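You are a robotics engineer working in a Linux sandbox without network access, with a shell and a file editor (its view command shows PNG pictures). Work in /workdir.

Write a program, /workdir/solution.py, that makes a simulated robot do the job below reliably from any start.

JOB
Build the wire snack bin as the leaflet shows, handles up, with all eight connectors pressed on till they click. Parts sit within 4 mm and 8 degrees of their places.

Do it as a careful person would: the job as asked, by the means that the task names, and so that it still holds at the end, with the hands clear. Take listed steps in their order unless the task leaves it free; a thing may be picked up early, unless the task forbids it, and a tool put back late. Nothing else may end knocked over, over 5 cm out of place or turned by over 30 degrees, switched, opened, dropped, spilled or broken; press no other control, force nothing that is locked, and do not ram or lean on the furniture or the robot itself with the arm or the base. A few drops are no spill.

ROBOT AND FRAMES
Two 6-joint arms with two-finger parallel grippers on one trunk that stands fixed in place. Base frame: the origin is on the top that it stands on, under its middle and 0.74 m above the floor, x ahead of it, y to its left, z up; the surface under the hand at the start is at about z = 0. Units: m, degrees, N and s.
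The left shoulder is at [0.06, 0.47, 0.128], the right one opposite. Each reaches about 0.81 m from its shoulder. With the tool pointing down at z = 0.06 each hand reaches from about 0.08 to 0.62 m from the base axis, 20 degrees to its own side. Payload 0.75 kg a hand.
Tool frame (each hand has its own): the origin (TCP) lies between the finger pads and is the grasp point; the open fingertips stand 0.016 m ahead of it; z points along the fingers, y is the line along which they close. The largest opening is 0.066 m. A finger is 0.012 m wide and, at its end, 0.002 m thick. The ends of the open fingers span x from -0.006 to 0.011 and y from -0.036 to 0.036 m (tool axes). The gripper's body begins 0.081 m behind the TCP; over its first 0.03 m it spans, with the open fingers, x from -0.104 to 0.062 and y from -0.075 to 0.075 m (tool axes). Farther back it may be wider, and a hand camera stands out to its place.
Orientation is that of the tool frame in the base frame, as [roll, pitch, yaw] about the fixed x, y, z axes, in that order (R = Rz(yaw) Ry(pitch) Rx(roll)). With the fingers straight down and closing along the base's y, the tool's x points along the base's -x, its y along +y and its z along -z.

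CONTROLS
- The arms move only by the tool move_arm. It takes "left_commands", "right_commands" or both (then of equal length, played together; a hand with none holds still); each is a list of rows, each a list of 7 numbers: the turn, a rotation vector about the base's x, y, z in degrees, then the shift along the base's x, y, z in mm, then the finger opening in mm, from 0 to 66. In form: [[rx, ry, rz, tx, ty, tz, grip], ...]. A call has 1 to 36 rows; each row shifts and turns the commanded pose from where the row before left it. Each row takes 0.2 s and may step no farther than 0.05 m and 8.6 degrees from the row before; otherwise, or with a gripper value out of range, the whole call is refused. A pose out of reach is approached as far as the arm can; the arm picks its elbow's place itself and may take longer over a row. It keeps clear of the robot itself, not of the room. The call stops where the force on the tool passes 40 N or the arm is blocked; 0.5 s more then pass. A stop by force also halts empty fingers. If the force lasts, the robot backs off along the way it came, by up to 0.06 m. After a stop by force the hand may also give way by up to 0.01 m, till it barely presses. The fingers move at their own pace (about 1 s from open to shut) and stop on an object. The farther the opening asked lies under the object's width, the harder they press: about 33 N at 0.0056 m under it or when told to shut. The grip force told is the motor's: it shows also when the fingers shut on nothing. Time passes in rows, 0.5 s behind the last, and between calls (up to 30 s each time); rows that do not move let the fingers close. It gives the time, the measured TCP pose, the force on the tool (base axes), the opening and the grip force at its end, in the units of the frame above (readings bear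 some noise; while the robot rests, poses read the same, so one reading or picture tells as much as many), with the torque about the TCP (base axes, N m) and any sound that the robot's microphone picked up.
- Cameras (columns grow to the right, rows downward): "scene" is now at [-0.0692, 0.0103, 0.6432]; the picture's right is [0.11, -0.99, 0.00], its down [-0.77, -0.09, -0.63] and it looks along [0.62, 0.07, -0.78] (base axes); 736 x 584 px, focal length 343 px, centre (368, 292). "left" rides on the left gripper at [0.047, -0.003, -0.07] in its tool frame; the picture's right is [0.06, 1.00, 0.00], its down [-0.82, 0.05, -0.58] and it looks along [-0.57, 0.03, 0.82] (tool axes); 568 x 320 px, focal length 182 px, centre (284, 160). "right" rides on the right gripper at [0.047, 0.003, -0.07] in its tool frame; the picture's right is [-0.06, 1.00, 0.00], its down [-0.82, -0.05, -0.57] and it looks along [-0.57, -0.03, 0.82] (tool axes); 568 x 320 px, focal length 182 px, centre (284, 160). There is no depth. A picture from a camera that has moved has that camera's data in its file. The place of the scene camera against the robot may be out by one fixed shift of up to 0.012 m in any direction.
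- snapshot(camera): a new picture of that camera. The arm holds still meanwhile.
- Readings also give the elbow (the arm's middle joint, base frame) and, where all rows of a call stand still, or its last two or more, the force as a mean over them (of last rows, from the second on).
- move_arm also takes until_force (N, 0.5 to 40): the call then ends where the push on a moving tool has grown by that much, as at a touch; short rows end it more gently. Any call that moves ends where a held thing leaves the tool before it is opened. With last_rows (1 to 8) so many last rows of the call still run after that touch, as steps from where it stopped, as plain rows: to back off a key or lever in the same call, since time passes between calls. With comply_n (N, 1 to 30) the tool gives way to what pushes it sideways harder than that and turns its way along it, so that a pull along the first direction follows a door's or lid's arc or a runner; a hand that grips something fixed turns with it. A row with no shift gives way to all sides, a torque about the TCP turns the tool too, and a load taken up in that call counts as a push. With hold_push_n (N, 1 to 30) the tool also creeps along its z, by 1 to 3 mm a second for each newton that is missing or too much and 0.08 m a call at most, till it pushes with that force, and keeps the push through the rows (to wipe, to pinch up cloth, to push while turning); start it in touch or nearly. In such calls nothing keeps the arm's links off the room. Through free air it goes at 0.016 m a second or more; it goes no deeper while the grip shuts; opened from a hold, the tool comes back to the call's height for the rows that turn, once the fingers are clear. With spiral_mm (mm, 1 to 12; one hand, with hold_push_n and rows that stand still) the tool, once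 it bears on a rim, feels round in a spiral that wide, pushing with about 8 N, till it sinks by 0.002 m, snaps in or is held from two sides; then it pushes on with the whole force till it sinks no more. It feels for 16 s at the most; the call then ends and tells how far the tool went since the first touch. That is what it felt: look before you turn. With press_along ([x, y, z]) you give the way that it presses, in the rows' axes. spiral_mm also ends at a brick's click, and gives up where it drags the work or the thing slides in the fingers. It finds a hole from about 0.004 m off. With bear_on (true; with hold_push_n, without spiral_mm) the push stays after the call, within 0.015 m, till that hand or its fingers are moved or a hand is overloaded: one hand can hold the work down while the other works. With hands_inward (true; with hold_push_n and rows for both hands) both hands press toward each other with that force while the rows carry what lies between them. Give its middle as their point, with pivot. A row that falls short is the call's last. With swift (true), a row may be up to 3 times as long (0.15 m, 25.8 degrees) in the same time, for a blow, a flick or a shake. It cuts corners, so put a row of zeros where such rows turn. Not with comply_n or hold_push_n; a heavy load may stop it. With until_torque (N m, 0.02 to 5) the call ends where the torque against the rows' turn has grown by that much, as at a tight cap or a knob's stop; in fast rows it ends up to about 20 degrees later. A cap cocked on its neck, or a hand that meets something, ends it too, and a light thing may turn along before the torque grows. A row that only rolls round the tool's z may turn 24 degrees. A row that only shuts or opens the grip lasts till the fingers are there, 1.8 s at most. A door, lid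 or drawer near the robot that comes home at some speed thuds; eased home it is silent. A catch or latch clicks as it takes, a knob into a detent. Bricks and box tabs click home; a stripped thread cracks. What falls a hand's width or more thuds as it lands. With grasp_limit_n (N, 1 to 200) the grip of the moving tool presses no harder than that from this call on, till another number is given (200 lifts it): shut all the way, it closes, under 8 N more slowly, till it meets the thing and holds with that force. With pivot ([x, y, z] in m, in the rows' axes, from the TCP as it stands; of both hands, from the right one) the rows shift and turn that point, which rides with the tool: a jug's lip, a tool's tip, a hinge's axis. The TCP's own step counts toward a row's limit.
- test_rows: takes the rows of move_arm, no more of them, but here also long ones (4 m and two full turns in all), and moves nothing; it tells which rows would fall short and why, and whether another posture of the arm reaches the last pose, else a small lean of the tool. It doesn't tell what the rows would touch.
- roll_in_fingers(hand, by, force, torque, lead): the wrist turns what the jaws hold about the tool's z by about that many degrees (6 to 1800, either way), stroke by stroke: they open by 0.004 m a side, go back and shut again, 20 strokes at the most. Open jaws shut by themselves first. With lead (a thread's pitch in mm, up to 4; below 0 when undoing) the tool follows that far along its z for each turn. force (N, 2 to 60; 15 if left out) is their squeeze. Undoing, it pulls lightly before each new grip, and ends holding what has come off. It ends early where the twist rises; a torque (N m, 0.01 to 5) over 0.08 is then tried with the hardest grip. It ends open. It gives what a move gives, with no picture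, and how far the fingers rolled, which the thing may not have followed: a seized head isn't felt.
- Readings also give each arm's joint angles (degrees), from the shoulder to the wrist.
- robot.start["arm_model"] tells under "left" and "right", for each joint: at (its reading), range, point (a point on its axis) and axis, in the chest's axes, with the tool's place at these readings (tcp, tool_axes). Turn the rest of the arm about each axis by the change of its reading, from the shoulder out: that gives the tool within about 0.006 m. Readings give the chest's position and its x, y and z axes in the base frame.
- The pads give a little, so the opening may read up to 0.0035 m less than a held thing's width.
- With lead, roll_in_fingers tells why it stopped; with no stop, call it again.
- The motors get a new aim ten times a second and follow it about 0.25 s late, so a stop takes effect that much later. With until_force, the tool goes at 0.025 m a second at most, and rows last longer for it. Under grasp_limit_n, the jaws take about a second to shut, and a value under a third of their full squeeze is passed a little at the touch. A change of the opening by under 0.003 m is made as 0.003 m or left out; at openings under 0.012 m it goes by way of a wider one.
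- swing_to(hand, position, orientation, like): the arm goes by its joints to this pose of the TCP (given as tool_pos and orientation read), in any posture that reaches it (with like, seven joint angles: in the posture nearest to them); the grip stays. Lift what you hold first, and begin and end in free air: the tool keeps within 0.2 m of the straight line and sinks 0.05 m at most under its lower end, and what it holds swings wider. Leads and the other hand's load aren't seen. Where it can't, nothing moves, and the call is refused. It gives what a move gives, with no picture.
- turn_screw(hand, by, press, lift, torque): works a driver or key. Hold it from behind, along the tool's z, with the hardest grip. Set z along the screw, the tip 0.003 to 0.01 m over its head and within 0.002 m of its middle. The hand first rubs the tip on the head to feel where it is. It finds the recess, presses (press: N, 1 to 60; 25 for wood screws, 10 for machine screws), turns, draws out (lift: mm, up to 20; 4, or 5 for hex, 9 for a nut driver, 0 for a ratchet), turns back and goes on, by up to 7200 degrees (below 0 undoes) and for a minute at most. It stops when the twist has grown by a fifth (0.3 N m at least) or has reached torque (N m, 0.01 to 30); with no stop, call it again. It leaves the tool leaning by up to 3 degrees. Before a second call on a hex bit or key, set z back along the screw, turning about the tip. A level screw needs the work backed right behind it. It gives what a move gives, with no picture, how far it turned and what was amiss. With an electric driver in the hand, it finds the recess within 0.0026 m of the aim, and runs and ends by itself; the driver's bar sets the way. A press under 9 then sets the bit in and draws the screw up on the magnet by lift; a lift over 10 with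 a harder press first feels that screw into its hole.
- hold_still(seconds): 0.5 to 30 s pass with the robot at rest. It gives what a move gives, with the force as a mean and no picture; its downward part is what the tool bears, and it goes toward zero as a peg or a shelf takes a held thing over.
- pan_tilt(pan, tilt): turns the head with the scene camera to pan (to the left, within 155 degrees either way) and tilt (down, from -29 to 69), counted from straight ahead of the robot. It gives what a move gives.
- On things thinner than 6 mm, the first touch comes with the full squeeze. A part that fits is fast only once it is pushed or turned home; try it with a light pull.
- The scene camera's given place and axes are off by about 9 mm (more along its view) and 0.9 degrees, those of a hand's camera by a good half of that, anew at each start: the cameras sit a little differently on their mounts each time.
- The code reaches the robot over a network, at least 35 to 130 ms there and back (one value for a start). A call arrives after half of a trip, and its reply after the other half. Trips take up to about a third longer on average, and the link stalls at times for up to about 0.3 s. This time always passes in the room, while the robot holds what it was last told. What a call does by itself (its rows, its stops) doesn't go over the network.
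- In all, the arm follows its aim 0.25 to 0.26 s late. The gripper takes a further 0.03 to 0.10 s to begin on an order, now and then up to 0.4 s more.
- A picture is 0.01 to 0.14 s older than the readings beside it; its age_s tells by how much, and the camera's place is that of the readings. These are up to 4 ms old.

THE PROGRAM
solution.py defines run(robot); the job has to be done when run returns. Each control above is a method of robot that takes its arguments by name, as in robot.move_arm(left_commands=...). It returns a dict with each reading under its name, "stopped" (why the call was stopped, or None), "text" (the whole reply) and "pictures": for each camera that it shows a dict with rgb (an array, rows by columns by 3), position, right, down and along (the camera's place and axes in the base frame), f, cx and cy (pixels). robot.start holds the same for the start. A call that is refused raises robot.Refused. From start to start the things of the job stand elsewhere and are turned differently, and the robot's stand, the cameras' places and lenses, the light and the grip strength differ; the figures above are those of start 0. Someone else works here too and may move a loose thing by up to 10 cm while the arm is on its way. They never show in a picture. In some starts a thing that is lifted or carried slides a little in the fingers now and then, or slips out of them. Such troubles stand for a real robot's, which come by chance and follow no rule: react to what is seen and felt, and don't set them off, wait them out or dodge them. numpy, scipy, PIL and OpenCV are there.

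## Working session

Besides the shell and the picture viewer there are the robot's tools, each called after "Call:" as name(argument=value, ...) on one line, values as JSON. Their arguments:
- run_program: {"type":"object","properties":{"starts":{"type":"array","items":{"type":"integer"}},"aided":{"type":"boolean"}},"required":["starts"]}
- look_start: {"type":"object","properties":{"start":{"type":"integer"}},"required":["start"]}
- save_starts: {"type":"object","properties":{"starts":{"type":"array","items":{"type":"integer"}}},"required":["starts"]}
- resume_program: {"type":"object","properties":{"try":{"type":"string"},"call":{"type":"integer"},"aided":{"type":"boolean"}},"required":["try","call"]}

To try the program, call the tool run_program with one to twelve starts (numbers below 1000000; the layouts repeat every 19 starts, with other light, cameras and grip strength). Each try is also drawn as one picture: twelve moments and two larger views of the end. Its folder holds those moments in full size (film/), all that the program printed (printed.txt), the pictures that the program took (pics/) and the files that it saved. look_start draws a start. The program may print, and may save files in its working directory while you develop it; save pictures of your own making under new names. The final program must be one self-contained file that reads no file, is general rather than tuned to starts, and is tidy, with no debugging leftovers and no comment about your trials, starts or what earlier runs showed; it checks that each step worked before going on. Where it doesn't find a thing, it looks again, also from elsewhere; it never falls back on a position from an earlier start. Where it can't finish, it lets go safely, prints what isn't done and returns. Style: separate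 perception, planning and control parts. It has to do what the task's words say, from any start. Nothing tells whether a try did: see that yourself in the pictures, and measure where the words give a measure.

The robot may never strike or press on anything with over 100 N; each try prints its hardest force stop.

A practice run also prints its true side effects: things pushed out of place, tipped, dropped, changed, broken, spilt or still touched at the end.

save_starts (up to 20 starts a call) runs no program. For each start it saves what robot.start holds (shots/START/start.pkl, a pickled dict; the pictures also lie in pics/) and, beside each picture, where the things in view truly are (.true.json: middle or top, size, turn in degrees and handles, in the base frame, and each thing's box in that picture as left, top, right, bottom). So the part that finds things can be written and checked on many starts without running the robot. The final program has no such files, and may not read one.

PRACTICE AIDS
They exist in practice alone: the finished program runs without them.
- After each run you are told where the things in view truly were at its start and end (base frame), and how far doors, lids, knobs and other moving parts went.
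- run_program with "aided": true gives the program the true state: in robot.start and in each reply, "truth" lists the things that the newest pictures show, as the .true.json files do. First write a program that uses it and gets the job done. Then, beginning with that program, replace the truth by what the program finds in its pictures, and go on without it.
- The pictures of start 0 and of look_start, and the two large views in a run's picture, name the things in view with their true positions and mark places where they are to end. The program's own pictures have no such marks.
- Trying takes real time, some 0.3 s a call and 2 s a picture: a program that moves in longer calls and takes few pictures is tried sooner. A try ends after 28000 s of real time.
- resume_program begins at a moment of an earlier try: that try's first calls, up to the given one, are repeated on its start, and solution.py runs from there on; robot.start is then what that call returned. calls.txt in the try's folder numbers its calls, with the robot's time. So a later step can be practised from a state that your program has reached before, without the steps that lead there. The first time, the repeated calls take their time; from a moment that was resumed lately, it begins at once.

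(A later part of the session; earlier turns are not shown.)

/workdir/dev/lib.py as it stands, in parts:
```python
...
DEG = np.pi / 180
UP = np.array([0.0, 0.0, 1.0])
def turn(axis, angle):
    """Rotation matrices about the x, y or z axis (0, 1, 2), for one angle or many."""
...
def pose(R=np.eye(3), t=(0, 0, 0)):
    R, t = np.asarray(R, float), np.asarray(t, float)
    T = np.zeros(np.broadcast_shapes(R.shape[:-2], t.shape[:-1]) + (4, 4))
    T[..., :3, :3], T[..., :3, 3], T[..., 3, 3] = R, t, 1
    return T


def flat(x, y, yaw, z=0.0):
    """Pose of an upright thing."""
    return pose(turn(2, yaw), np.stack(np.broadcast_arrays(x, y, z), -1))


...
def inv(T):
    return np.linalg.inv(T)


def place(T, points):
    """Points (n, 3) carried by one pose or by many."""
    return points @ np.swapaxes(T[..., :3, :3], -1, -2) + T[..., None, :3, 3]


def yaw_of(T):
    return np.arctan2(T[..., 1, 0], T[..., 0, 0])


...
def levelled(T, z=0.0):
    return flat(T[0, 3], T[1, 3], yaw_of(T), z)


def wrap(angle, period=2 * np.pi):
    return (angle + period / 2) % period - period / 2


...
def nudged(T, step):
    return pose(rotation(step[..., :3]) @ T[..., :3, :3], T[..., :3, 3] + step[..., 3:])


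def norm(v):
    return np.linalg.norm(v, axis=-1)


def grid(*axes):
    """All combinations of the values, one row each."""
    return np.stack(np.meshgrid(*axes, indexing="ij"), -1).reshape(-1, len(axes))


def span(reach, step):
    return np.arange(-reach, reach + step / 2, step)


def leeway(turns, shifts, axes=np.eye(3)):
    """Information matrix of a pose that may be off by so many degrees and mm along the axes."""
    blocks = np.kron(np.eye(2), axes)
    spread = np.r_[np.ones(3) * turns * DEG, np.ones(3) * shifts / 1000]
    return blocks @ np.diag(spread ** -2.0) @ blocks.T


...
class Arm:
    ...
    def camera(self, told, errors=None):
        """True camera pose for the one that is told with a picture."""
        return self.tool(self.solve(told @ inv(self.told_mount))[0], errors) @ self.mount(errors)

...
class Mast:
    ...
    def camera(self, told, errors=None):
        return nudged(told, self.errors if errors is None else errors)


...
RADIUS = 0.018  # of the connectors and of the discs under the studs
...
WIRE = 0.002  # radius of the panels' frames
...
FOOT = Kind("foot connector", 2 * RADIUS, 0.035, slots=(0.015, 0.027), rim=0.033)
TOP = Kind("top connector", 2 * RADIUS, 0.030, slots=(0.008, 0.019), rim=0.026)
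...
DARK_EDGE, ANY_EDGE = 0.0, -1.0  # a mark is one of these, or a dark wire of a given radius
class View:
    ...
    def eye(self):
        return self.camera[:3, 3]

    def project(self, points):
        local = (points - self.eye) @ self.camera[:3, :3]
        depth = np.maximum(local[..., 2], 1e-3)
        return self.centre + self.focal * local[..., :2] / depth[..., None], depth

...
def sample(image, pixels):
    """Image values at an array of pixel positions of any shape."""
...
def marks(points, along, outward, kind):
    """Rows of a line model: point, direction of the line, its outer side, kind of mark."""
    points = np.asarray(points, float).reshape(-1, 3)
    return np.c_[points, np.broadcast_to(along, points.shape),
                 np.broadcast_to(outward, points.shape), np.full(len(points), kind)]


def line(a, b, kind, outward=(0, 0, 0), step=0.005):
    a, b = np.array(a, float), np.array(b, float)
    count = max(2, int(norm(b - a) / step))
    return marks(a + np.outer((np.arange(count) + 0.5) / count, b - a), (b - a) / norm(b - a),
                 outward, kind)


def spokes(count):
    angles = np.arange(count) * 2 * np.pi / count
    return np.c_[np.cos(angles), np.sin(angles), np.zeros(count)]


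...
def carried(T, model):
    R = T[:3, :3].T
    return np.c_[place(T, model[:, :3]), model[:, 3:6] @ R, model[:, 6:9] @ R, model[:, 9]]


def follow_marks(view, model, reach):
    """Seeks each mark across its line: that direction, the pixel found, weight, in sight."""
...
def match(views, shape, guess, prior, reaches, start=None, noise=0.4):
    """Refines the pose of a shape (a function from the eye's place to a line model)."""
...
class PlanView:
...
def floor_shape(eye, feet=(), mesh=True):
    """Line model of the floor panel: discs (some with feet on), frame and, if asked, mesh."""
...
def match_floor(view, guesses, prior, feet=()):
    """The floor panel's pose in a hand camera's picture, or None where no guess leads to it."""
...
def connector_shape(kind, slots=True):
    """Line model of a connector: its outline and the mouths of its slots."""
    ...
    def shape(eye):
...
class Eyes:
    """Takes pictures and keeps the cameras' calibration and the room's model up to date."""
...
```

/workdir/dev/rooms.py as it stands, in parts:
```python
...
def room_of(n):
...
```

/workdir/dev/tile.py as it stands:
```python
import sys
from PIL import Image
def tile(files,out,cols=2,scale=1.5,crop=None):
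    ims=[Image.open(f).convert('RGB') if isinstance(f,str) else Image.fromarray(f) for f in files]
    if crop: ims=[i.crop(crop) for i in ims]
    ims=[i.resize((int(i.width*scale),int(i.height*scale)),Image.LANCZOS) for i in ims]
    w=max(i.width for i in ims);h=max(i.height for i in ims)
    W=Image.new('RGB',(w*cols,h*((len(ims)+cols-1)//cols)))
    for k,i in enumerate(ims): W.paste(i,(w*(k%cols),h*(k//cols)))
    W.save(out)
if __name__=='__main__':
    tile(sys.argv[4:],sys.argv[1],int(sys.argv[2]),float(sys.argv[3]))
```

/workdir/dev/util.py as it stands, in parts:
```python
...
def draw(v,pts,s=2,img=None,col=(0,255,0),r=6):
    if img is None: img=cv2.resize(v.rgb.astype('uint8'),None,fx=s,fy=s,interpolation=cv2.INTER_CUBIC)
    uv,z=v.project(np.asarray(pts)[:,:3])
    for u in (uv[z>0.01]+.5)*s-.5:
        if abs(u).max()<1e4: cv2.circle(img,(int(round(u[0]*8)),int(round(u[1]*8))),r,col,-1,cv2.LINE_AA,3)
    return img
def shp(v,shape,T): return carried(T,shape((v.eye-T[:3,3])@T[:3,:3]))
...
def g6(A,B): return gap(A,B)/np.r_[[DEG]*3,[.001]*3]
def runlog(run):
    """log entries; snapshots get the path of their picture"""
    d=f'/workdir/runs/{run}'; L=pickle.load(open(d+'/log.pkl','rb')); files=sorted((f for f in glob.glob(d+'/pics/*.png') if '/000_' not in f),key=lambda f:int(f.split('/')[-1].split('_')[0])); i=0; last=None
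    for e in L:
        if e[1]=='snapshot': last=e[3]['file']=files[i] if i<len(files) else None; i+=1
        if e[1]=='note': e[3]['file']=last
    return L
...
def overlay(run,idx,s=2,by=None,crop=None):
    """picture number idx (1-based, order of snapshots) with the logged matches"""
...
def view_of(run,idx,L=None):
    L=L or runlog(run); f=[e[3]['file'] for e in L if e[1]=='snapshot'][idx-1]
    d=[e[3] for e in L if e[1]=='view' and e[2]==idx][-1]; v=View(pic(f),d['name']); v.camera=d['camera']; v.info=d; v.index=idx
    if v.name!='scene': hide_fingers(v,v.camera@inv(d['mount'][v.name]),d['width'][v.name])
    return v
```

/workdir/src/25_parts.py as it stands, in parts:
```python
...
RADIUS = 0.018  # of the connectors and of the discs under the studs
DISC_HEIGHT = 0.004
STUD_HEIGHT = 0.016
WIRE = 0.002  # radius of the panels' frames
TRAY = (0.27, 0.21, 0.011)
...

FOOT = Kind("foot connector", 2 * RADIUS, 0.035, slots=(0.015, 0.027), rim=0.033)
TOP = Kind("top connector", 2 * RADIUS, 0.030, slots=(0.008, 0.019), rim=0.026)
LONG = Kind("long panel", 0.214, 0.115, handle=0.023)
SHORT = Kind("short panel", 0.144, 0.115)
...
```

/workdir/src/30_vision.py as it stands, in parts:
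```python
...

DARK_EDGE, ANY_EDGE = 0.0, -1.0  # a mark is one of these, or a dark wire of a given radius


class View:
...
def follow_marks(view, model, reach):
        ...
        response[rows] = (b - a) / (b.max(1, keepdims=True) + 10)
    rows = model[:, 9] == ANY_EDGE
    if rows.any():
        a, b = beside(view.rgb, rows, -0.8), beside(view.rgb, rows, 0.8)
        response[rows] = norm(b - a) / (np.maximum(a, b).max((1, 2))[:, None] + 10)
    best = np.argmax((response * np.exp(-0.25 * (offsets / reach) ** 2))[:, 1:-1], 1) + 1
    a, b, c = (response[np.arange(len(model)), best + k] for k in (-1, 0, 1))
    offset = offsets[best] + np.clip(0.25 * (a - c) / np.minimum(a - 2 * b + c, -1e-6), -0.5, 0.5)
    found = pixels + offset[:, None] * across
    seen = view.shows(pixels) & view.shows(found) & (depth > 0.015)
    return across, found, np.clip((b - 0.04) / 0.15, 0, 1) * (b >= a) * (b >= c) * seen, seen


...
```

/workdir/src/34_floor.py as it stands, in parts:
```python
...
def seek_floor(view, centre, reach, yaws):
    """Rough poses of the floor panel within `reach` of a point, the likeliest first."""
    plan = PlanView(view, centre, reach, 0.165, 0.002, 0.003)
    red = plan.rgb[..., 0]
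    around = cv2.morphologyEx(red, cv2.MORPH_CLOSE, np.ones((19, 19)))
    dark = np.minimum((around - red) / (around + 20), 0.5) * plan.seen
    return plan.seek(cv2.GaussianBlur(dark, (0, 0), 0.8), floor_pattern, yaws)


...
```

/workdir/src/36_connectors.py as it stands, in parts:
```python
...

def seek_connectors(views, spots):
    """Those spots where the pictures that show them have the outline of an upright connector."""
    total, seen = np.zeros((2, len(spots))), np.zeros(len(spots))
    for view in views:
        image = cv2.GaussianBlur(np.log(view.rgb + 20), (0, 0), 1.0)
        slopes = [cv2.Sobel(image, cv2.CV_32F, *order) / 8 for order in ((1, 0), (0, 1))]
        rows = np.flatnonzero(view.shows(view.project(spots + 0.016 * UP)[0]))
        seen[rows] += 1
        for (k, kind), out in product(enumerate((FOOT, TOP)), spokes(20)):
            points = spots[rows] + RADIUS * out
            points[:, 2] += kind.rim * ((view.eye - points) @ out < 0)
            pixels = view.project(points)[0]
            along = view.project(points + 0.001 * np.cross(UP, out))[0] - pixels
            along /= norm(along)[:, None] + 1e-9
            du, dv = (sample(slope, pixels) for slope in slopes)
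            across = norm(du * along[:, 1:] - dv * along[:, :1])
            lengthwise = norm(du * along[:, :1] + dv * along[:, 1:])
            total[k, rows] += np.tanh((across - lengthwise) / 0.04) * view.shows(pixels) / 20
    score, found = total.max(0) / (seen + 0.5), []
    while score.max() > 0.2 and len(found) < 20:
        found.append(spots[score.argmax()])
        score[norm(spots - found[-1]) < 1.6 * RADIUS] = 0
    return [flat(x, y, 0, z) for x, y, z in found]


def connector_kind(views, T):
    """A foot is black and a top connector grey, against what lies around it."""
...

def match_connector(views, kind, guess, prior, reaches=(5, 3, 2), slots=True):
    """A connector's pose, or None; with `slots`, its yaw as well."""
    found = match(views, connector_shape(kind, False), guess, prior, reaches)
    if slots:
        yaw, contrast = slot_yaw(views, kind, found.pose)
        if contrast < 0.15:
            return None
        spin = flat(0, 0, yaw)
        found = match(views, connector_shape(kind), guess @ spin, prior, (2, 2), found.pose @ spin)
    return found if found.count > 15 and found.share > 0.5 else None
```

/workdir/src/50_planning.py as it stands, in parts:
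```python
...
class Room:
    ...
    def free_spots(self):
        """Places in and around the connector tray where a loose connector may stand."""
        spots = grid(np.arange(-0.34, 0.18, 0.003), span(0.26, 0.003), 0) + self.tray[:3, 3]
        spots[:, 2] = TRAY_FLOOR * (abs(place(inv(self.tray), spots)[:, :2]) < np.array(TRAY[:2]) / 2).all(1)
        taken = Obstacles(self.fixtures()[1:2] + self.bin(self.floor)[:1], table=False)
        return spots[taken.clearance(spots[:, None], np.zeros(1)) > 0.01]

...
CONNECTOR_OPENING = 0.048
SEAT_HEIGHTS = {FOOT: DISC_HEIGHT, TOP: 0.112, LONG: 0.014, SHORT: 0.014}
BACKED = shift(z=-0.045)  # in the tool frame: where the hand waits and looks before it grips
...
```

```bash
cd /workdir
cat > /tmp/t1.py <<'E'
import sys; sys.path.insert(0,'/workdir/dev')
from util import *
tile([overlay('009_start8',i,2,by=['match_connector'],crop=(120,0,450,260)) for i in (18,19,23,24,27,28)],'pics/a.png',2,1)
E
python /tmp/t1.py; grep -E "sight|heard|fit_conn" runs/009_start1/trace.txt | tail -24
```

```text
   39 sight_connectors None
   41 sight_connectors None
41 fit_connector foot connector 2 wall 99 cpu 6
   43 sight_connector left#19 True [-0.03  0.08  0.69 -2.1  -0.03  1.9 ]
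   52 sight_floor left#20 False [0. 0. 0.] cost 40 n 1
   52 sight_held_connector left#20 True [ 0.11 -2.57 -0.99  0.41  0.16  0.3 ]
   ! 68 heard: snap
   74 sight_floor left#21 True [-0.01  0.03  0.14] cost 44 n 1
   88 sight_floor left#22 True [ 0.57 -0.8   2.34] cost 46 n 2
   90 sight_floor left#23 True [ 0.03  0.1  -0.05] cost 49 n 2
90 fit_connector foot connector 1 wall 219 cpu 10
   92 sight_connector left#24 True [-0.13 -0.01  1.   -0.72  1.77 -1.95]
   101 sight_floor left#25 True [ 0.05 -0.19  0.28] cost 53 n 2
   101 sight_held_connector left#25 True [ 0.32 -2.44  2.    1.45  0.22 -4.14]
   ! 125 heard: snap
128 fit_connector foot connector 3 wall 297 cpu 11
   130 sight_connector left#26 True [ 0.03 -0.01  0.9  -1.79  0.04  1.29]
   138 sight_floor left#27 True [-0.01 -0.43  0.11] cost 64 n 2
   138 sight_held_connector left#27 False [0. 0. 0. 0. 0. 0.]
158 fit_connector foot connector 0 wall 365 cpu 12
   160 sight_connector left#28 True [-0.05  0.01 -0.75 -2.58  0.35  1.56]
   168 sight_floor left#29 False [0. 0. 0.] cost 64 n 2
   168 sight_held_connector left#29 True [ 2.41 -2.03  7.36  0.03  0.22  0.02]
   194 sight_floor scene#30 True [ 0.04  0.39 -0.37] cost 78 n 2
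```

View /workdir/pics/a.png

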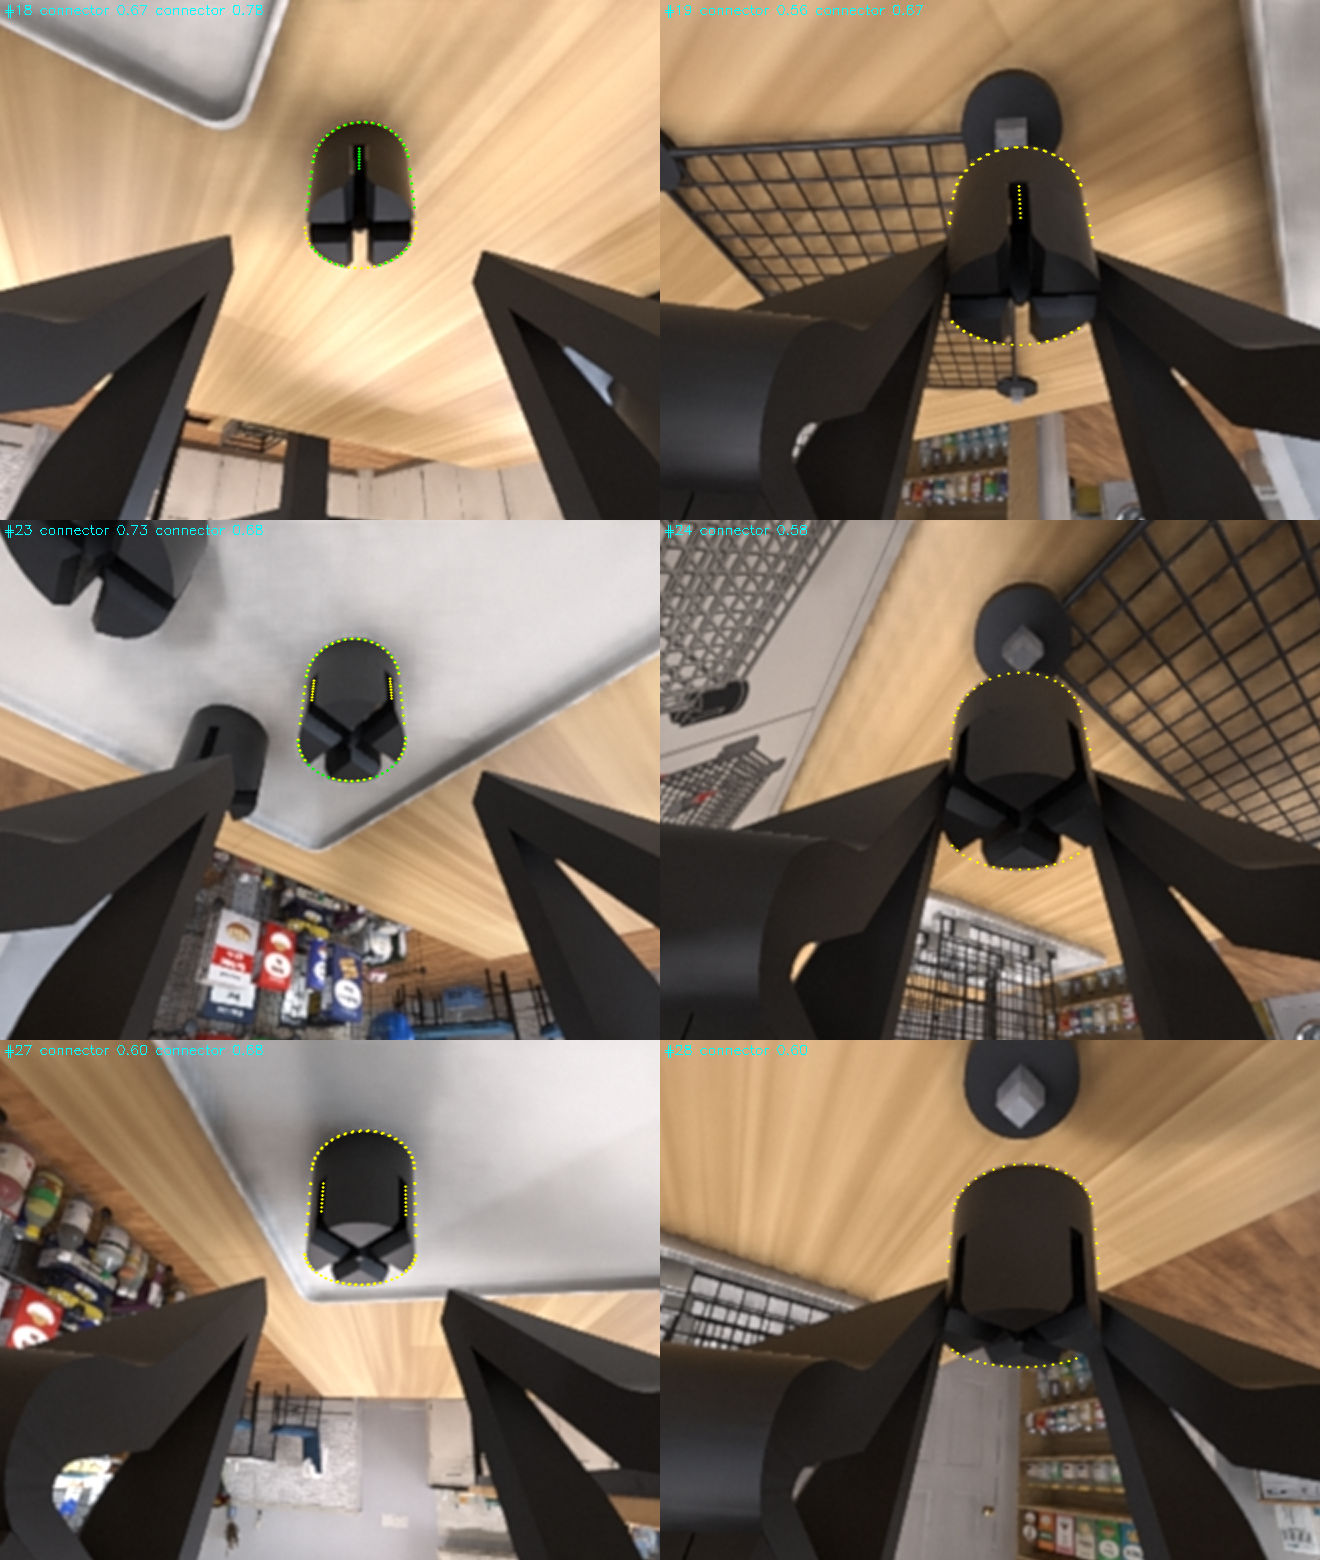

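```bash
cd /workdir; cat > /tmp/t1.py <<'E'
import sys; sys.path.insert(0,'/workdir/dev')
from util import *
def z(run,i,c,h=30):
    v=view_of(run,i); k=190/h; M=np.array([[k,0,190-c[0]*k],[0,k,190-c[1]*k]])
    im=cv2.warpAffine(v.rgb,M,(380,380),flags=cv2.INTER_CUBIC); return (np.clip(im/160,0,1)**.6*255).astype('uint8')
r='009_start8'
tile([z(r,19,(296,62)),z(r,24,(301,60)),z(r,28,(300,25)),z(r,26,(300,50),50),z(r,19,(300,125),55),z(r,24,(300,125),55),z(r,28,(300,115),55),z(r,26,(300,125),55)]+[z('009_start1',i,(298,125),60) for i in (20,25,27,29)],'pics/a.png',4,1)
E
python /tmp/t1.py
```

```text
(no output)
```

View /workdir/pics/a.png

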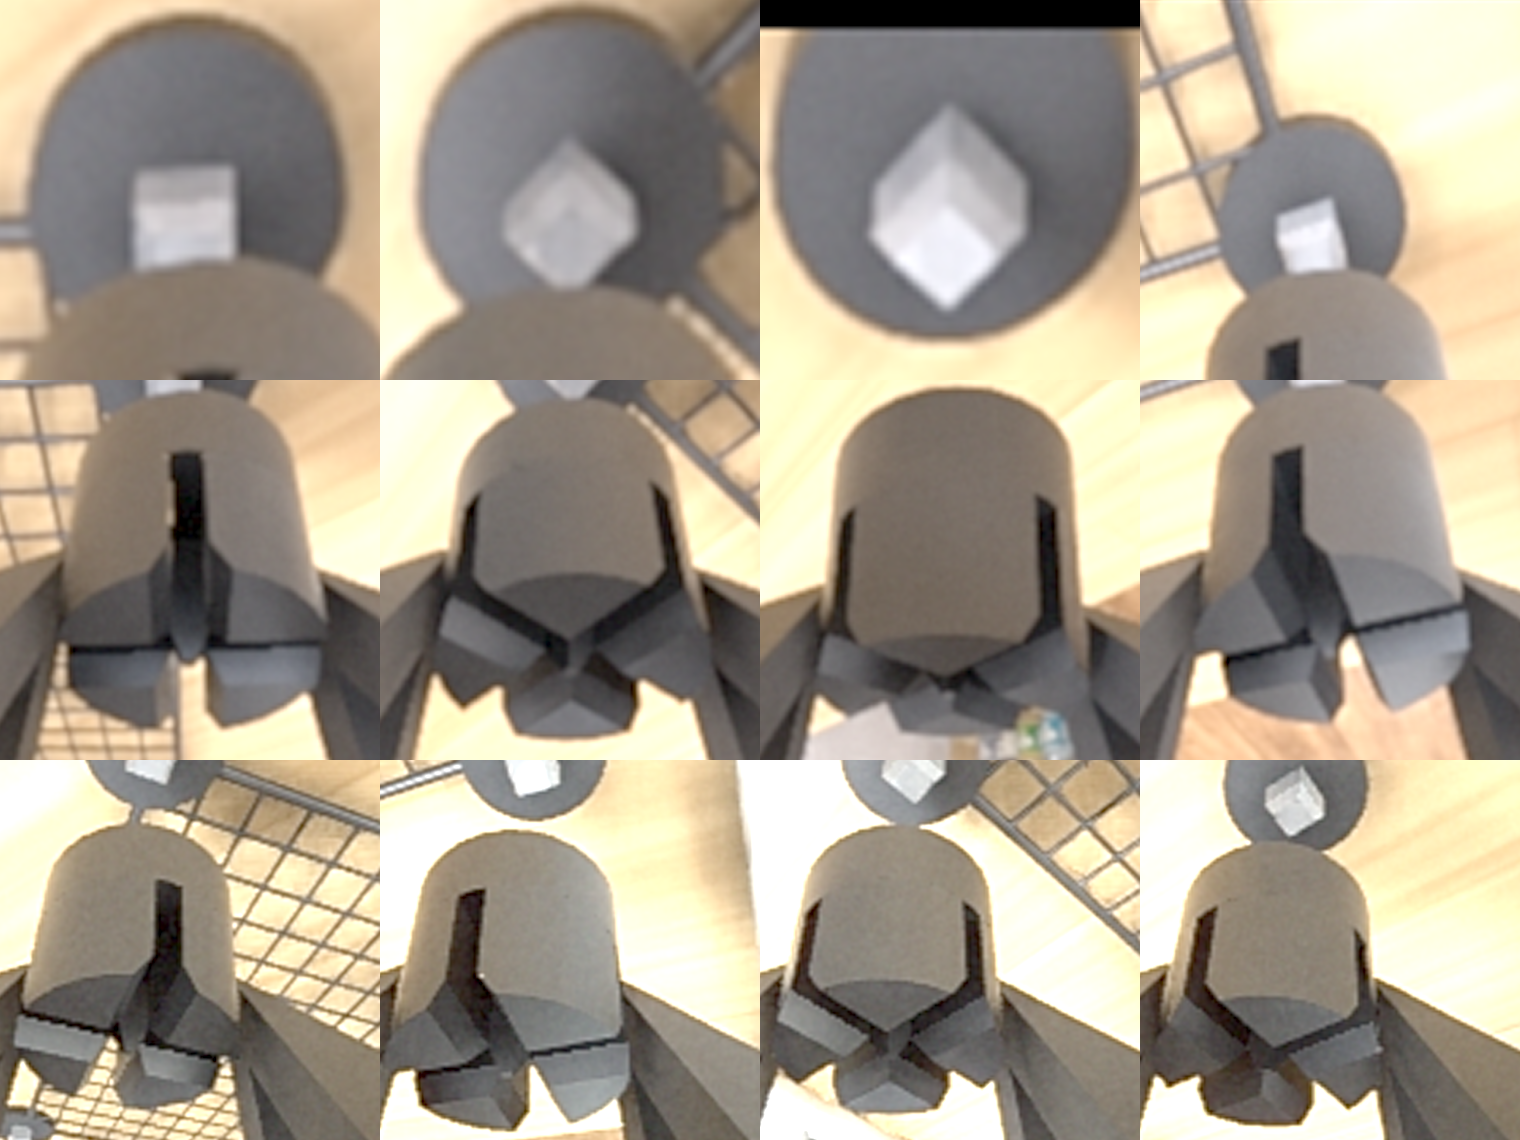

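```bash
cd /workdir; cat > /tmp/t1.py <<'E'
import sys; sys.path.insert(0,'/workdir/dev')
from util import *
def last(run,i):
    return [e[3] for e in runlog(run) if e[1]=='match' and e[2]==i and e[3]['by']=='match_connector'][-1]
def gam(im): return (np.clip(im/140,0,1)**.6*255).astype('uint8')
def unroll(v,T):
    a=np.arange(-30,30,.125)/18; z=np.arange(38,-2,-.125)/1000
    e=(v.eye-T[:3,3])@T[:3,:3]; a0=round(np.arctan2(e[1],e[0])/(np.pi/2))*np.pi/2
    P=np.stack(np.broadcast_arrays(RADIUS*np.cos(a+a0)[None],RADIUS*np.sin(a+a0)[None],z[:,None]),-1)
    im=gam(sample(v.rgb,v.project(place(T,P.reshape(-1,3)).reshape(P.shape))[0]))
    for k in range(0,36,5): cv2.line(im,(0,int((38-k)*8)),(im.shape[1],int((38-k)*8)),(0,255,0),1) if k in(0,) else cv2.line(im,(180,int((38-k)*8)),(190,int((38-k)*8)),(0,255,0),1); cv2.putText(im,str(k),(155,int((38-k)*8)+4),0,.4,(0,255,0))
    for k in range(-10,11,5): cv2.line(im,(240+k*8,0),(240+k*8,12),(255,0,0),1)
    return im
def plan(v,T,z):
    s=np.arange(-20,20,.125)/1000; P=grid(s,s,z); im=gam(sample(v.rgb,v.project(place(T,P))[0]).reshape(320,320,3))
    for k in (-6.5,6.5): cv2.line(im,(0,int(160+k*8)),(320,int(160+k*8)),(0,255,0),1); cv2.line(im,(int(160+k*8),0),(int(160+k*8),320),(0,255,0),1)
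    cv2.circle(im,(160,160),144,(255,0,0),1)
    return im
ims=[]
for run,i in ('009_start8',19),('009_start8',26),('009_start1',20),('009_start8',18):
    m=last(run,i); v=view_of(run,i); v.camera=m['camera']; ims+=[unroll(v,m['pose']),plan(v,m['pose'],.033)]
tile(ims,'pics/a.png',4,.85)
E
python /tmp/t1.py
```

```text
(no output)
```

View /workdir/pics/a.png

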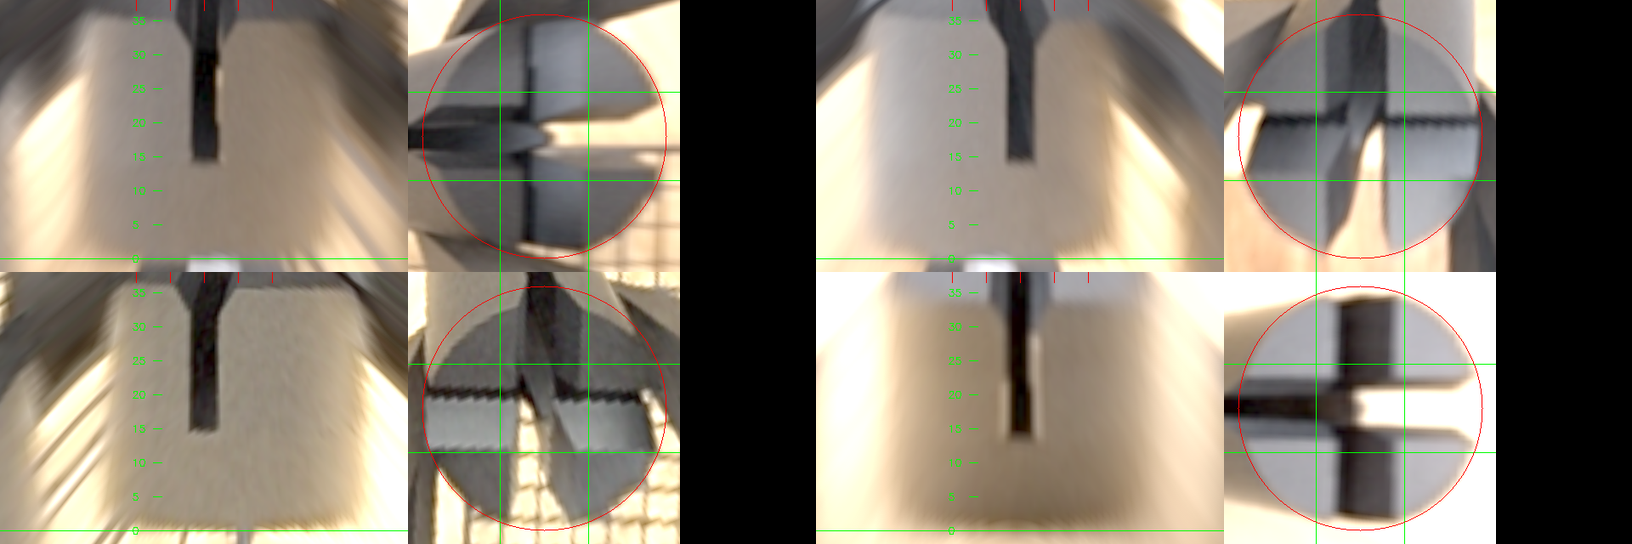

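```bash
cd /workdir; cat > /tmp/t1.py <<'E'
import sys; sys.path.insert(0,'/workdir/dev')
from rooms import *
object.__setattr__(FOOT,'rim',.035)
def resid(v,M):
    ac,f,w,seen=follow_marks(v,M,2); r=((f-v.project(M[:,:3])[0])*ac).sum(1); return r[(w>.5)&(abs(r)<1.3)]
for gamma in 1,1.5,2.2:
 for run,n in ('008_start8',8),('008_start1',1):
    R,A,B=room_of(n); L=runlog(run); V=[view_of(run,i,L) for i in range(15,21)]
    for v in V: v.grey=(255*(v.grey/255)**gamma).astype('float32')
    off=np.array([-8,2,0] if n==8 else [8,-6,0])/1000; o=[]
    for p in R.loose:
        if p.kind is not FOOT: continue
        S=connector_shape(FOOT,False); m=match(V,S,pose(t=off)@p.pose,Eyes.STANDING,(5,3,2))
        o.append((np.concatenate([resid(v,shp(v,S,m.pose)) for v in V]).mean(),g6(p.pose,m.pose)[5],m.share))
    fl=[]
    for i in range(2,14):
        v=view_of(run,i,L); v.grey=(255*(v.grey/255)**gamma).astype('float32'); m=match_floor(v,[v.info['floor']],Eyes.ROUGH)
        if m: M=shp(v,floor_shape,m.pose); fl.append(resid(v,M[M[:,9]==0]).mean())
    print(gamma,run,np.mean(o,0),np.array(fl))
E
python /tmp/t1.py
```

```text
1 008_start8 [-0.56 -1.31  0.76] [ 0.    0.05 -0.09  0.02 -0.03 -0.08 -0.2  -0.14 -0.26 -0.22 -0.12 -0.28]
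1 008_start1 [-0.39 -1.68  0.71] [ 0.01  0.04  0.11 -0.02  0.02 -0.05 -0.03  0.09 -0.07 -0.05  0.   -0.01]
1.5 008_start8 [-0.44 -1.31  0.8 ] [ 0.06  0.1  -0.04  0.07 -0.01 -0.01 -0.09 -0.07 -0.12 -0.08  0.01 -0.14]
1.5 008_start1 [-0.33 -1.73  0.72] [ 0.06  0.08  0.07  0.02  0.08 -0.    0.01  0.13 -0.02 -0.01  0.04  0.03]
2.2 008_start8 [-0.26 -1.35  0.8 ] [0.11 0.15 0.01 0.12 0.06 0.04 0.06 0.05 0.06 0.04 0.12 0.03]
2.2 008_start1 [-0.27 -1.78  0.75] [0.11 0.13 0.18 0.09 0.14 0.02 0.07 0.18 0.04 0.08 0.08 0.06]
```

```bash
cd /workdir; cat > /tmp/t1.py <<'E'
import sys; sys.path.insert(0,'/workdir/dev')
from rooms import *
from scipy.optimize import least_squares
def shape(P,K,eye):
    rl,zl,rs,rt,zt,b=P; out=spokes(48); edge=DARK_EDGE if K is FOOT else ANY_EDGE
    facing=out@eye>RADIUS; notched=abs(out[:,:2]).min(1)<.3
    low=facing&~(notched&(K is TOP)); high=(K is TOP)|(~facing&~notched)
    M=[marks(r*out[w]+z*UP,np.cross(UP,out[w]),out[w],edge) for w,r,z in((low,rl,zl),(high,rt,zt))]
    aw=norm(eye[:2]); be=np.arctan2(eye[1],eye[0])
    for a in be+np.array([-1,1])*np.arccos(min(1,RADIUS/aw)):
        s=turn(2,a)[:,0]; M.append(line(rs*s+.004*UP,rs*s+(K.rim-.004)*UP,edge,s,.004))
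    return np.vstack(M)
for K in FOOT,TOP:
  obs=[]; poses=[]
  for run,n,ii in ('008_start8',8,range(15,21)),('008_start1',1,range(15,21)),('009_start8',8,[15,16,17,18,23,25,27]),('009_start1',1,[15,16,17,18,19,24,26,28]):
    R,A,B=room_of(n); L=runlog(run); V=[view_of(run,i,L) for i in ii]
    off=np.array([-8,2,0] if n==8 else [8,-6,0])/1000
    for p in R.loose:
        if p.kind is not K: continue
        P0=np.array([.0177,0,.0177,.0177,K.rim,0]); S=lambda e:shape(P0,K,e)
        m=match(V[:3],S,pose(t=off)@p.pose,Eyes.STANDING,(5,3,2))
        vs=[v for v in V if match([v],S,m.pose,leeway(.1,.5),(2,)).share>.6]
        m=match(vs,S,m.pose,Eyes.STANDING,(3,2)); poses.append((m.pose,p.pose[2,3]))
        for v in vs:
            e=(v.eye-m.pose[:3,3])@m.pose[:3,:3]; M=carried(m.pose,S(e)); ac,f,w,_=follow_marks(v,M,2)
            # outward sign
            obs.append((len(poses)-1,v,e,ac,f,w))
  def res(x):
    P=P0+x[:6]/1000; o=[]
    for k,v,e,ac,f,w in obs:
        T=pose(t=x[6+3*k:9+3*k]/1000)@poses[k][0]
        o.append(w*(((f-v.project(place(T,shape(P,K,e)[:,:3]))[0])*ac).sum(1)-(x[5] if K is FOOT else 0)))
    return np.concatenate(o+[x[1:2]*3,x[5:6]*.1])
  r=least_squares(res,np.zeros(6+3*len(poses)),loss='soft_l1',f_scale=.3,max_nfev=8)
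  print(K.name,len(obs),'rl,zl,rs,rt,zt',P0[:5]*1000+r.x[:5],'bias',r.x[5],'dz',np.array([(T[2,3]-z)*1000+r.x[8+3*k] for k,(T,z) in enumerate(poses)]))
E
python /tmp/t1.py
```

```text
foot connector 77 rl,zl,rs,rt,zt [17.94  0.   17.98 17.98 35.31] bias -0.49508899304331583 dz [-1.09 -1.66 -1.69 -1.42 -1.73 -1.9  -2.07 -2.   -0.88 -1.24 -1.54 -1.34 -1.4  -1.58 -1.92 -1.23]
top connector 66 rl,zl,rs,rt,zt [17.89  0.   17.68 17.98 26.71] bias 7.822252870395424e-20 dz [-1.17 -1.01 -1.   -1.   -1.76 -1.18 -1.65 -1.58 -1.08 -1.19 -0.64 -0.83 -2.1  -1.12 -1.9  -1.19]
```

```bash
cd /workdir; cat > /tmp/t1.py <<'E'
import sys; sys.path.insert(0,'/workdir/dev')
from rooms import *
from scipy.optimize import least_squares
obs=[]
for run in '008_start8','008_start1':
    L=runlog(run)
    for i in list(range(2,14)):
        v=view_of(run,i,L); m=match_floor(v,[v.info['floor']],Eyes.ROUGH)
        if not m: continue
        M=floor_shape((v.eye-m.pose[:3,3])@m.pose[:3,:3]); ac,f,w,_=follow_marks(v,carried(m.pose,M),2); k=w>.3
        obs.append((v,m.pose,M[k],ac[k],f[k],w[k]))
def pts(M,x):
    P=M[:,:3].copy(); d=M[:,9]==0; lo=d&(P[:,2]==0); hi=d&~lo; fr=M[:,9]==WIRE
    P[d]+=M[d,6:9]*x[0]/1000; P[lo,2]+=x[1]/1000; P[hi,2]+=x[2]/1000; P[fr,2]+=x[3]/1000
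    P[fr&(M[:,3]!=0),1]*=1+x[5]/72.65; P[fr&(M[:,3]==0),0]*=1+x[6]/107.75
    me=M[:,9]==.0007; P[me&(M[:,3]==0),0]*=1+x[7]/1000; P[me&(M[:,3]!=0),1]*=1+x[8]/1000; P[me&(M[:,3]!=0),2]+=x[9]/1000
    return P,d
for fixr in 0,100:
  def res(x):
    o=[]
    for k,(v,T,M,ac,f,w) in enumerate(obs):
        P,d=pts(M,x); o.append(w*(((f-v.project(place(nudged(T,x[10+6*k:16+6*k]/1000),P))[0])*ac).sum(1)-d*x[4]))
    return np.concatenate(o+[x[:1]*fixr])
  r=least_squares(res,np.zeros(10+6*len(obs)),loss='soft_l1',f_scale=.3,max_nfev=12)
  print('dr,dzlo,dzhi,dzframe,bias,dy,dx,sx,sy,dzmesh',r.x[:10],'dz',r.x[15::6].mean())
E
time python /tmp/t1.py
```

```text
dr,dzlo,dzhi,dzframe,bias,dy,dx,sx,sy,dzmesh [ 0.11 -1.68  0.69  0.02 -0.47  0.01 -0.01  0.02  0.64 -0.02] dz 0.09897349215746976
dr,dzlo,dzhi,dzframe,bias,dy,dx,sx,sy,dzmesh [ 0.   -1.69  0.66  0.03 -0.41 -0.01 -0.03 -0.15  0.35 -0.01] dz 0.15019092831040073
real	0m10.425s
user	0m13.377s
sys	0m0.240s
```

```bash
cd /workdir; python - <<'E'
def sub(f,*pairs):
    s=open(f).read()
    for a,b in pairs:
        assert a in s,(f,a); s=s.replace(a,b)
    open(f,'w').write(s)
sub('src/25_parts.py',("DISC_HEIGHT = 0.004","DISC_HEIGHT = 0.006"),("slots=(0.015, 0.027), rim=0.033","slots=(0.014, 0.030), rim=0.035"),("slots=(0.008, 0.019), rim=0.026","slots=(0.005, 0.021), rim=0.0265"),
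 ("WIRE = 0.002  # radius of the panels' frames","WIRE = 0.002  # radius of the panels' frames, and half the width of the slots"))
sub('src/34_floor.py',("0.0018]","0.0035]"),("0.0023)","0.004)"),("0.165, 0.002, 0.003","0.165, 0.004, 0.003"))
sub('src/30_vision.py',("    found = pixels + offset[:, None] * across\n","    found = pixels + (offset + GLARE * (model[:, 9] == DARK_EDGE))[:, None] * across\n"),
 ("a dark wire of a given radius\n","a dark wire of a given radius\nGLARE = 0.45  # pixels by which the bright side of an edge spreads over the dark one\n"))
sub('src/50_planning.py',("TOP: 0.112, LONG: 0.014, SHORT: 0.014","TOP: 0.114, LONG: 0.02, SHORT: 0.02"))
s=open('src/36_connectors.py').read()
b=s.index('def seek_connectors'); c=s.index('def match_connector')
s='''def connector_outline(kind, eye):
    """Line model of a connector's rims and sides, whatever its turn about its axis."""
    edge = DARK_EDGE if kind is FOOT else ANY_EDGE
    out = spokes(48)
    facing = out @ eye > RADIUS
    model = [marks(RADIUS * out[rows] + z * UP, np.cross(UP, out[rows]), out[rows], edge)
             for rows, z in ((facing, 0), (~facing | (kind is TOP), kind.rim))]
    away = norm(eye[:2])
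    if away > 1.5 * RADIUS:
        for angle in np.arctan2(eye[1], eye[0]) + np.array([-1, 1]) * np.arccos(RADIUS / away):
            side = turn(2, angle)[:, 0]
            model.append(line(RADIUS * side + 0.003 * UP, RADIUS * side + (kind.rim - 0.003) * UP,
                              edge, side, 0.003))
    return np.vstack(model)


def slot_edges(kind, eye):
    """Line model of the mouths of those slots that face the eye."""
    model = [np.zeros((0, 10))]
    for angle, way in product(np.arange(4) * np.pi / 2, (-1, 1)):
        out, round_it, _ = turn(2, angle + way * WIRE / RADIUS).T
        sight = eye - RADIUS * out - np.mean(kind.slots) * UP
        if sight @ out > max(0.25 * norm(sight[:2]), 0.12 * norm(sight)):
            a, b = (RADIUS * out + z * UP for z in np.add(kind.slots, [0.002, -0.002]))
            model.append(line(a, b, DARK_EDGE if kind is FOOT else ANY_EDGE, way * round_it, 0.0015))
    return np.vstack(model)


def connector_shape(kind, eye):
    outline = connector_outline(kind, eye)
    notched = (abs(outline[:, :2]).min(1) < 0.0055) & (outline[:, 2] == kind.rim * (kind is FOOT))
    return np.vstack([outline[~notched], slot_edges(kind, eye)])


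def slot_yaw(views, kind, T):
    """The turn about its axis that lays a connector's slots best on edges, and how well."""
    yaws, scores = span(45, 3)[1:] * DEG, []
    for yaw in yaws:
        turned, total, count = T @ flat(0, 0, yaw), 0, 4
        for view in views:
            model = slot_edges(kind, (view.eye - T[:3, 3]) @ turned[:3, :3])
            if len(model):
                _, _, weight, seen = follow_marks(view, carried(turned, model), 1.5)
                total, count = total + weight.sum(), count + seen.sum()
        scores.append(total / count)
    scores = np.array(scores)
    scores = (2 * scores + np.roll(scores, 1) + np.roll(scores, -1)) / 4
    return yaws[scores.argmax()], scores.max() - np.median(scores)


'''+s[b:c]+'''def match_connector(views, kind, guess, prior, reaches=(5, 3, 2)):
    """A connector's pose, or None."""
    found = match(views, partial(connector_outline, kind), guess, prior, reaches)
    if found.share < 0.45:
        return None
    yaw, contrast = slot_yaw(views, kind, found.pose)
    spin = flat(0, 0, yaw)
    found = match(views, partial(connector_shape, kind), guess @ spin, prior, (2, 2),
                  found.pose @ spin)
    return found if contrast > 0.2 and found.count > 25 and found.share > 0.6 else None
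'''
open('src/36_connectors.py','w').write(s)
E
cat > dev/sub.py <<'E'
def sub(f,*pairs):
    f='/workdir/'+f; s=open(f).read()
    for a,b in pairs:
        assert a in s,(f,a); s=s.replace(a,b)
    open(f,'w').write(s)
def between(f,a,b,new):
    f='/workdir/'+f; s=open(f).read(); i=s.index(a); j=s.index(b,i+1) if b else len(s); open(f,'w').write(s[:i]+new+s[j:])
E
dev/build.sh lib
cat > /tmp/t1.py <<'E'
import sys; sys.path.insert(0,'/workdir/dev')
from rooms import *
for run,n in ('008_start8',8),('008_start1',1):
    R,A,B=room_of(n); L=runlog(run); V=[view_of(run,i,L) for i in range(15,21)]
    true=[p for p in R.loose if p.kind.slots]
    for vs in V[:3],V[3:]:
        t0=time.time(); G=seek_connectors(vs,R.free_spots()); bad=[]
        for i,g in enumerate(G):
            t=min(true,key=lambda p:norm(p.pose[:2,3]-g[:2,3])); k=connector_kind(vs,g)
            m=match(vs,partial(connector_outline,k),g,Eyes.STANDING,(5,3,2)); y=slot_yaw(vs,k,m.pose); f=match_connector(vs,k,g,Eyes.STANDING)
            if f or norm(g6(t.pose,g)[3:])<20: print('  ',i,t.kind.name[:3],k.name[:3],'%.2f %d'%(m.share,m.count),g6(t.pose,m.pose)[3:],'yaw %.1f c %.2f'%(wrap(y[0]+yaw_of(m.pose)-yaw_of(t.pose),np.pi/2)/DEG,y[1]),f and '%.2f %.1f'%(f.share,wrap(yaw_of(f.pose)-yaw_of(t.pose),np.pi/2)/DEG))
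            else: bad.append('%.2f/%.2f'%(m.share,y[1]))
        print(run,*bad)
ims=[]
for run,ii in ('009_start8',(18,19,23,24,25,26,27,28)),('009_start1',(19,20,24,25,26,27,28,29)):
    L=runlog(run)
    for i in ii:
        ms=[e[3] for e in L if e[1]=='match' and e[2]==i and e[3]['by']=='match_connector']; v=view_of(run,i,L); v.camera=ms[-1]['camera']; g=levelled(ms[-1]['pose'],ms[-1]['pose'][2,3])
        m=match([v],partial(connector_outline,FOOT),g,leeway([1,1,3],3),(5,3,2)); y=slot_yaw([v],FOOT,m.pose)
        f=match_connector([v],FOOT,g,leeway([1,1,3],3)); tool=v.camera@inv(v.info['mount']['left'])
        print(run,i,'%.2f %.2f'%(m.share,y[1]),f and ('%.2f'%f.share,g6(g,f.pose),round(wrap(yaw_of(f.pose)-yaw_of(tool),np.pi/2)/DEG,1)))
        if f: ims.append(draw(v,shp(v,partial(connector_shape,FOOT),f.pose),3)[150:570,740:1060])
tile(ims,'pics/a.png',6,.9)
E
python /tmp/t1.py
```

```text
   0 foo foo 0.84 151 [-7.12  1.78 -1.94] yaw 0.1 c 0.45 0.72 0.2
   1 foo foo 0.75 115 [-6.93  2.29 -2.11] yaw 1.1 c 0.58 0.65 -2.0
   2 top top 0.80 197 [-7.37  2.55 -1.09] yaw 2.0 c 0.49 0.80 0.6
   3 top top 0.80 132 [-7.88  2.39 -1.14] yaw -0.5 c 0.49 0.82 0.1
   4 foo foo 0.79 139 [-7.76  2.01 -1.5 ] yaw 2.0 c 0.63 0.86 0.5
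   5 foo foo 0.80 53 [-8.17  2.71 -2.05] yaw -0.0 c 0.53 0.88 0.9
   6 top top 0.81 132 [-7.99  1.87 -1.21] yaw 0.3 c 0.48 0.84 0.5
   7 top top 0.83 128 [-7.2   2.08 -1.4 ] yaw -0.2 c 0.49 0.83 0.2
008_start8 0.16/0.04 0.21/0.00 0.15/0.00 0.29/0.00 0.28/0.16 0.23/0.15 0.17/0.08 0.17/0.01 0.24/0.04 0.13/0.12 0.22/0.03 0.26/0.00
   0 foo foo 0.77 153 [-7.89  2.14 -1.18] yaw -1.9 c 0.57 0.82 -0.3
   1 foo foo 0.94 124 [-7.32  1.81 -1.44] yaw -0.6 c 0.54 0.90 -0.1
   2 top top 0.80 197 [-7.98  2.08 -0.71] yaw 0.1 c 0.65 0.84 0.4
   3 foo foo 0.88 134 [-8.09  2.43 -0.84] yaw 1.5 c 0.68 0.85 0.9
   4 foo foo 0.74 146 [-7.58  2.34 -1.43] yaw 1.2 c 0.49 0.68 1.3
   5 top top 0.75 171 [-7.88  2.49 -0.66] yaw -1.7 c 0.47 0.75 0.1
   6 top top 0.80 139 [-7.48  2.34 -0.5 ] yaw 2.3 c 0.55 0.77 0.1
   7 top top 0.73 81 [-7.43  2.61 -0.55] yaw 3.0 c 0.41 0.73 0.7
008_start8 0.34/0.42 0.14/0.00 0.70/0.19 0.24/0.00 0.12/0.04 0.26/0.25 0.27/0.19 0.16/0.00 0.12/0.00 0.28/0.01 0.19/0.02 0.17/0.06
   0 foo foo 0.86 171 [ 6.77 -5.83 -1.71] yaw 0.0 c 0.56 0.74 0.9
   1 foo foo 0.83 125 [ 7.5  -6.33 -1.45] yaw 0.0 c 0.44 0.81 0.1
   2 top top 0.84 136 [ 8.51 -4.07 -1.55] yaw -0.6 c 0.51 0.86 -0.3
   3 top top 0.85 139 [ 7.93 -2.67 -1.69] yaw -1.2 c 0.59 0.88 -0.1
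   4 top top 0.83 108 [ 8.28 -2.61 -1.5 ] yaw -0.9 c 0.53 0.88 -1.0
   5 top top 0.78 162 [ 8.22 -5.23 -0.88] yaw -1.5 c 0.44 0.82 -1.3
   6 foo foo 0.82 127 [ 7.83 -6.16 -1.64] yaw -0.0 c 0.63 0.82 0.7
   11 foo foo 0.23 27 [ 3.23 -1.15  6.77] yaw 20.0 c 0.42 None
008_start1 0.44/0.23 0.16/0.02 0.17/0.25 0.18/0.05 0.31/0.09 0.35/0.01 0.15/0.01 0.28/0.05 0.21/0.00 0.23/0.02 0.13/0.00 0.22/0.02
   0 top top 0.82 152 [ 9.02 -4.01 -0.95] yaw -2.1 c 0.60 0.83 -2.0
   1 top top 0.81 202 [ 8.79 -2.65 -1.37] yaw -2.5 c 0.61 0.86 -2.4
   2 top top 0.81 199 [ 7.87 -2.55 -1.53] yaw -2.8 c 0.53 0.88 -1.6
   3 foo foo 0.83 140 [ 7.31 -6.14 -1.82] yaw -0.0 c 0.50 0.82 0.1
   4 foo foo 0.72 143 [ 8.7  -7.06 -1.79] yaw -1.1 c 0.54 0.73 -0.4
   5 top top 0.77 127 [ 8.91 -5.32 -0.53] yaw 2.0 c 0.45 0.82 -0.2
   6 foo foo 0.65 128 [ 8.18 -6.23 -1.77] yaw -0.0 c 0.67 0.61 0.4
   7 foo foo 0.68 126 [ 8.14 -6.83 -1.88] yaw 0.0 c 0.56 0.63 0.0
008_start1 0.20/0.01 0.25/0.06 0.21/0.01 0.12/0.01 0.25/0.00 0.08/0.02 0.20/0.11 0.25/0.00 0.19/0.00 0.19/0.11 0.29/0.31 0.20/0.15
009_start8 18 0.85 0.32 ('0.99', array([-0.3 , -0.34, -0.36, -0.18,  0.5 , -2.02]), np.float64(7.3))
009_start8 19 0.76 0.16 None
009_start8 23 0.68 0.67 ('0.82', array([ 0.01,  0.02,  1.11,  0.03,  0.14, -1.19]), np.float64(-37.7))
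009_start8 24 0.69 0.55 ('0.86', array([-0.4 ,  0.97,  2.28,  0.37, -0.37, -2.13]), np.float64(-36.9))
009_start8 25 0.88 0.54 ('0.85', array([-0.02,  0.03, -0.03,  0.45, -0.1 , -1.8 ]), np.float64(23.3))
009_start8 26 0.76 0.36 ('0.77', array([ 0.37, -0.49, -0.81,  0.69, -0.39, -2.29]), np.float64(23.4))
009_start8 27 0.85 0.74 ('0.98', array([ 0.06, -0.09,  3.74,  0.06,  1.08, -1.88]), np.float64(-38.8))
009_start8 28 0.82 0.50 ('0.83', array([-0.95,  0.27,  5.39,  0.65, -0.81, -1.93]), np.float64(-34.9))
009_start1 19 0.88 0.45 ('0.88', array([ 0.1 ,  0.23,  0.6 ,  0.55,  0.23, -1.96]), np.float64(-13.4))
009_start1 20 0.83 0.39 ('0.75', array([-0.59, -0.11, -0.23,  0.52, -0.34, -2.2 ]), np.float64(-14.4))
009_start1 24 0.70 0.51 ('0.70', array([ 0.02,  0.02,  1.24, -0.58, -1.6 ,  2.19]), np.float64(24.7))
009_start1 25 0.93 0.46 ('0.87', array([-0.67, -0.31, -0.3 ,  0.39, -0.23, -2.02]), np.float64(20.5))
009_start1 26 0.77 0.80 ('0.76', array([-0.11,  0.14,  0.48, -0.03,  0.18, -1.15]), np.float64(-35.9))
009_start1 27 0.83 0.50 ('0.73', array([-0.37,  0.53, -2.27,  0.53, -0.62, -2.29]), np.float64(-40.9))
009_start1 28 0.77 0.73 ('0.87', array([ 0.09,  0.36,  0.27,  0.09, -0.02, -1.27]), np.float64(37.3))
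009_start1 29 0.76 0.67 ('0.71', array([ 0.23,  0.16,  9.79,  0.4 , -0.35, -2.05]), np.float64(39.9))
```

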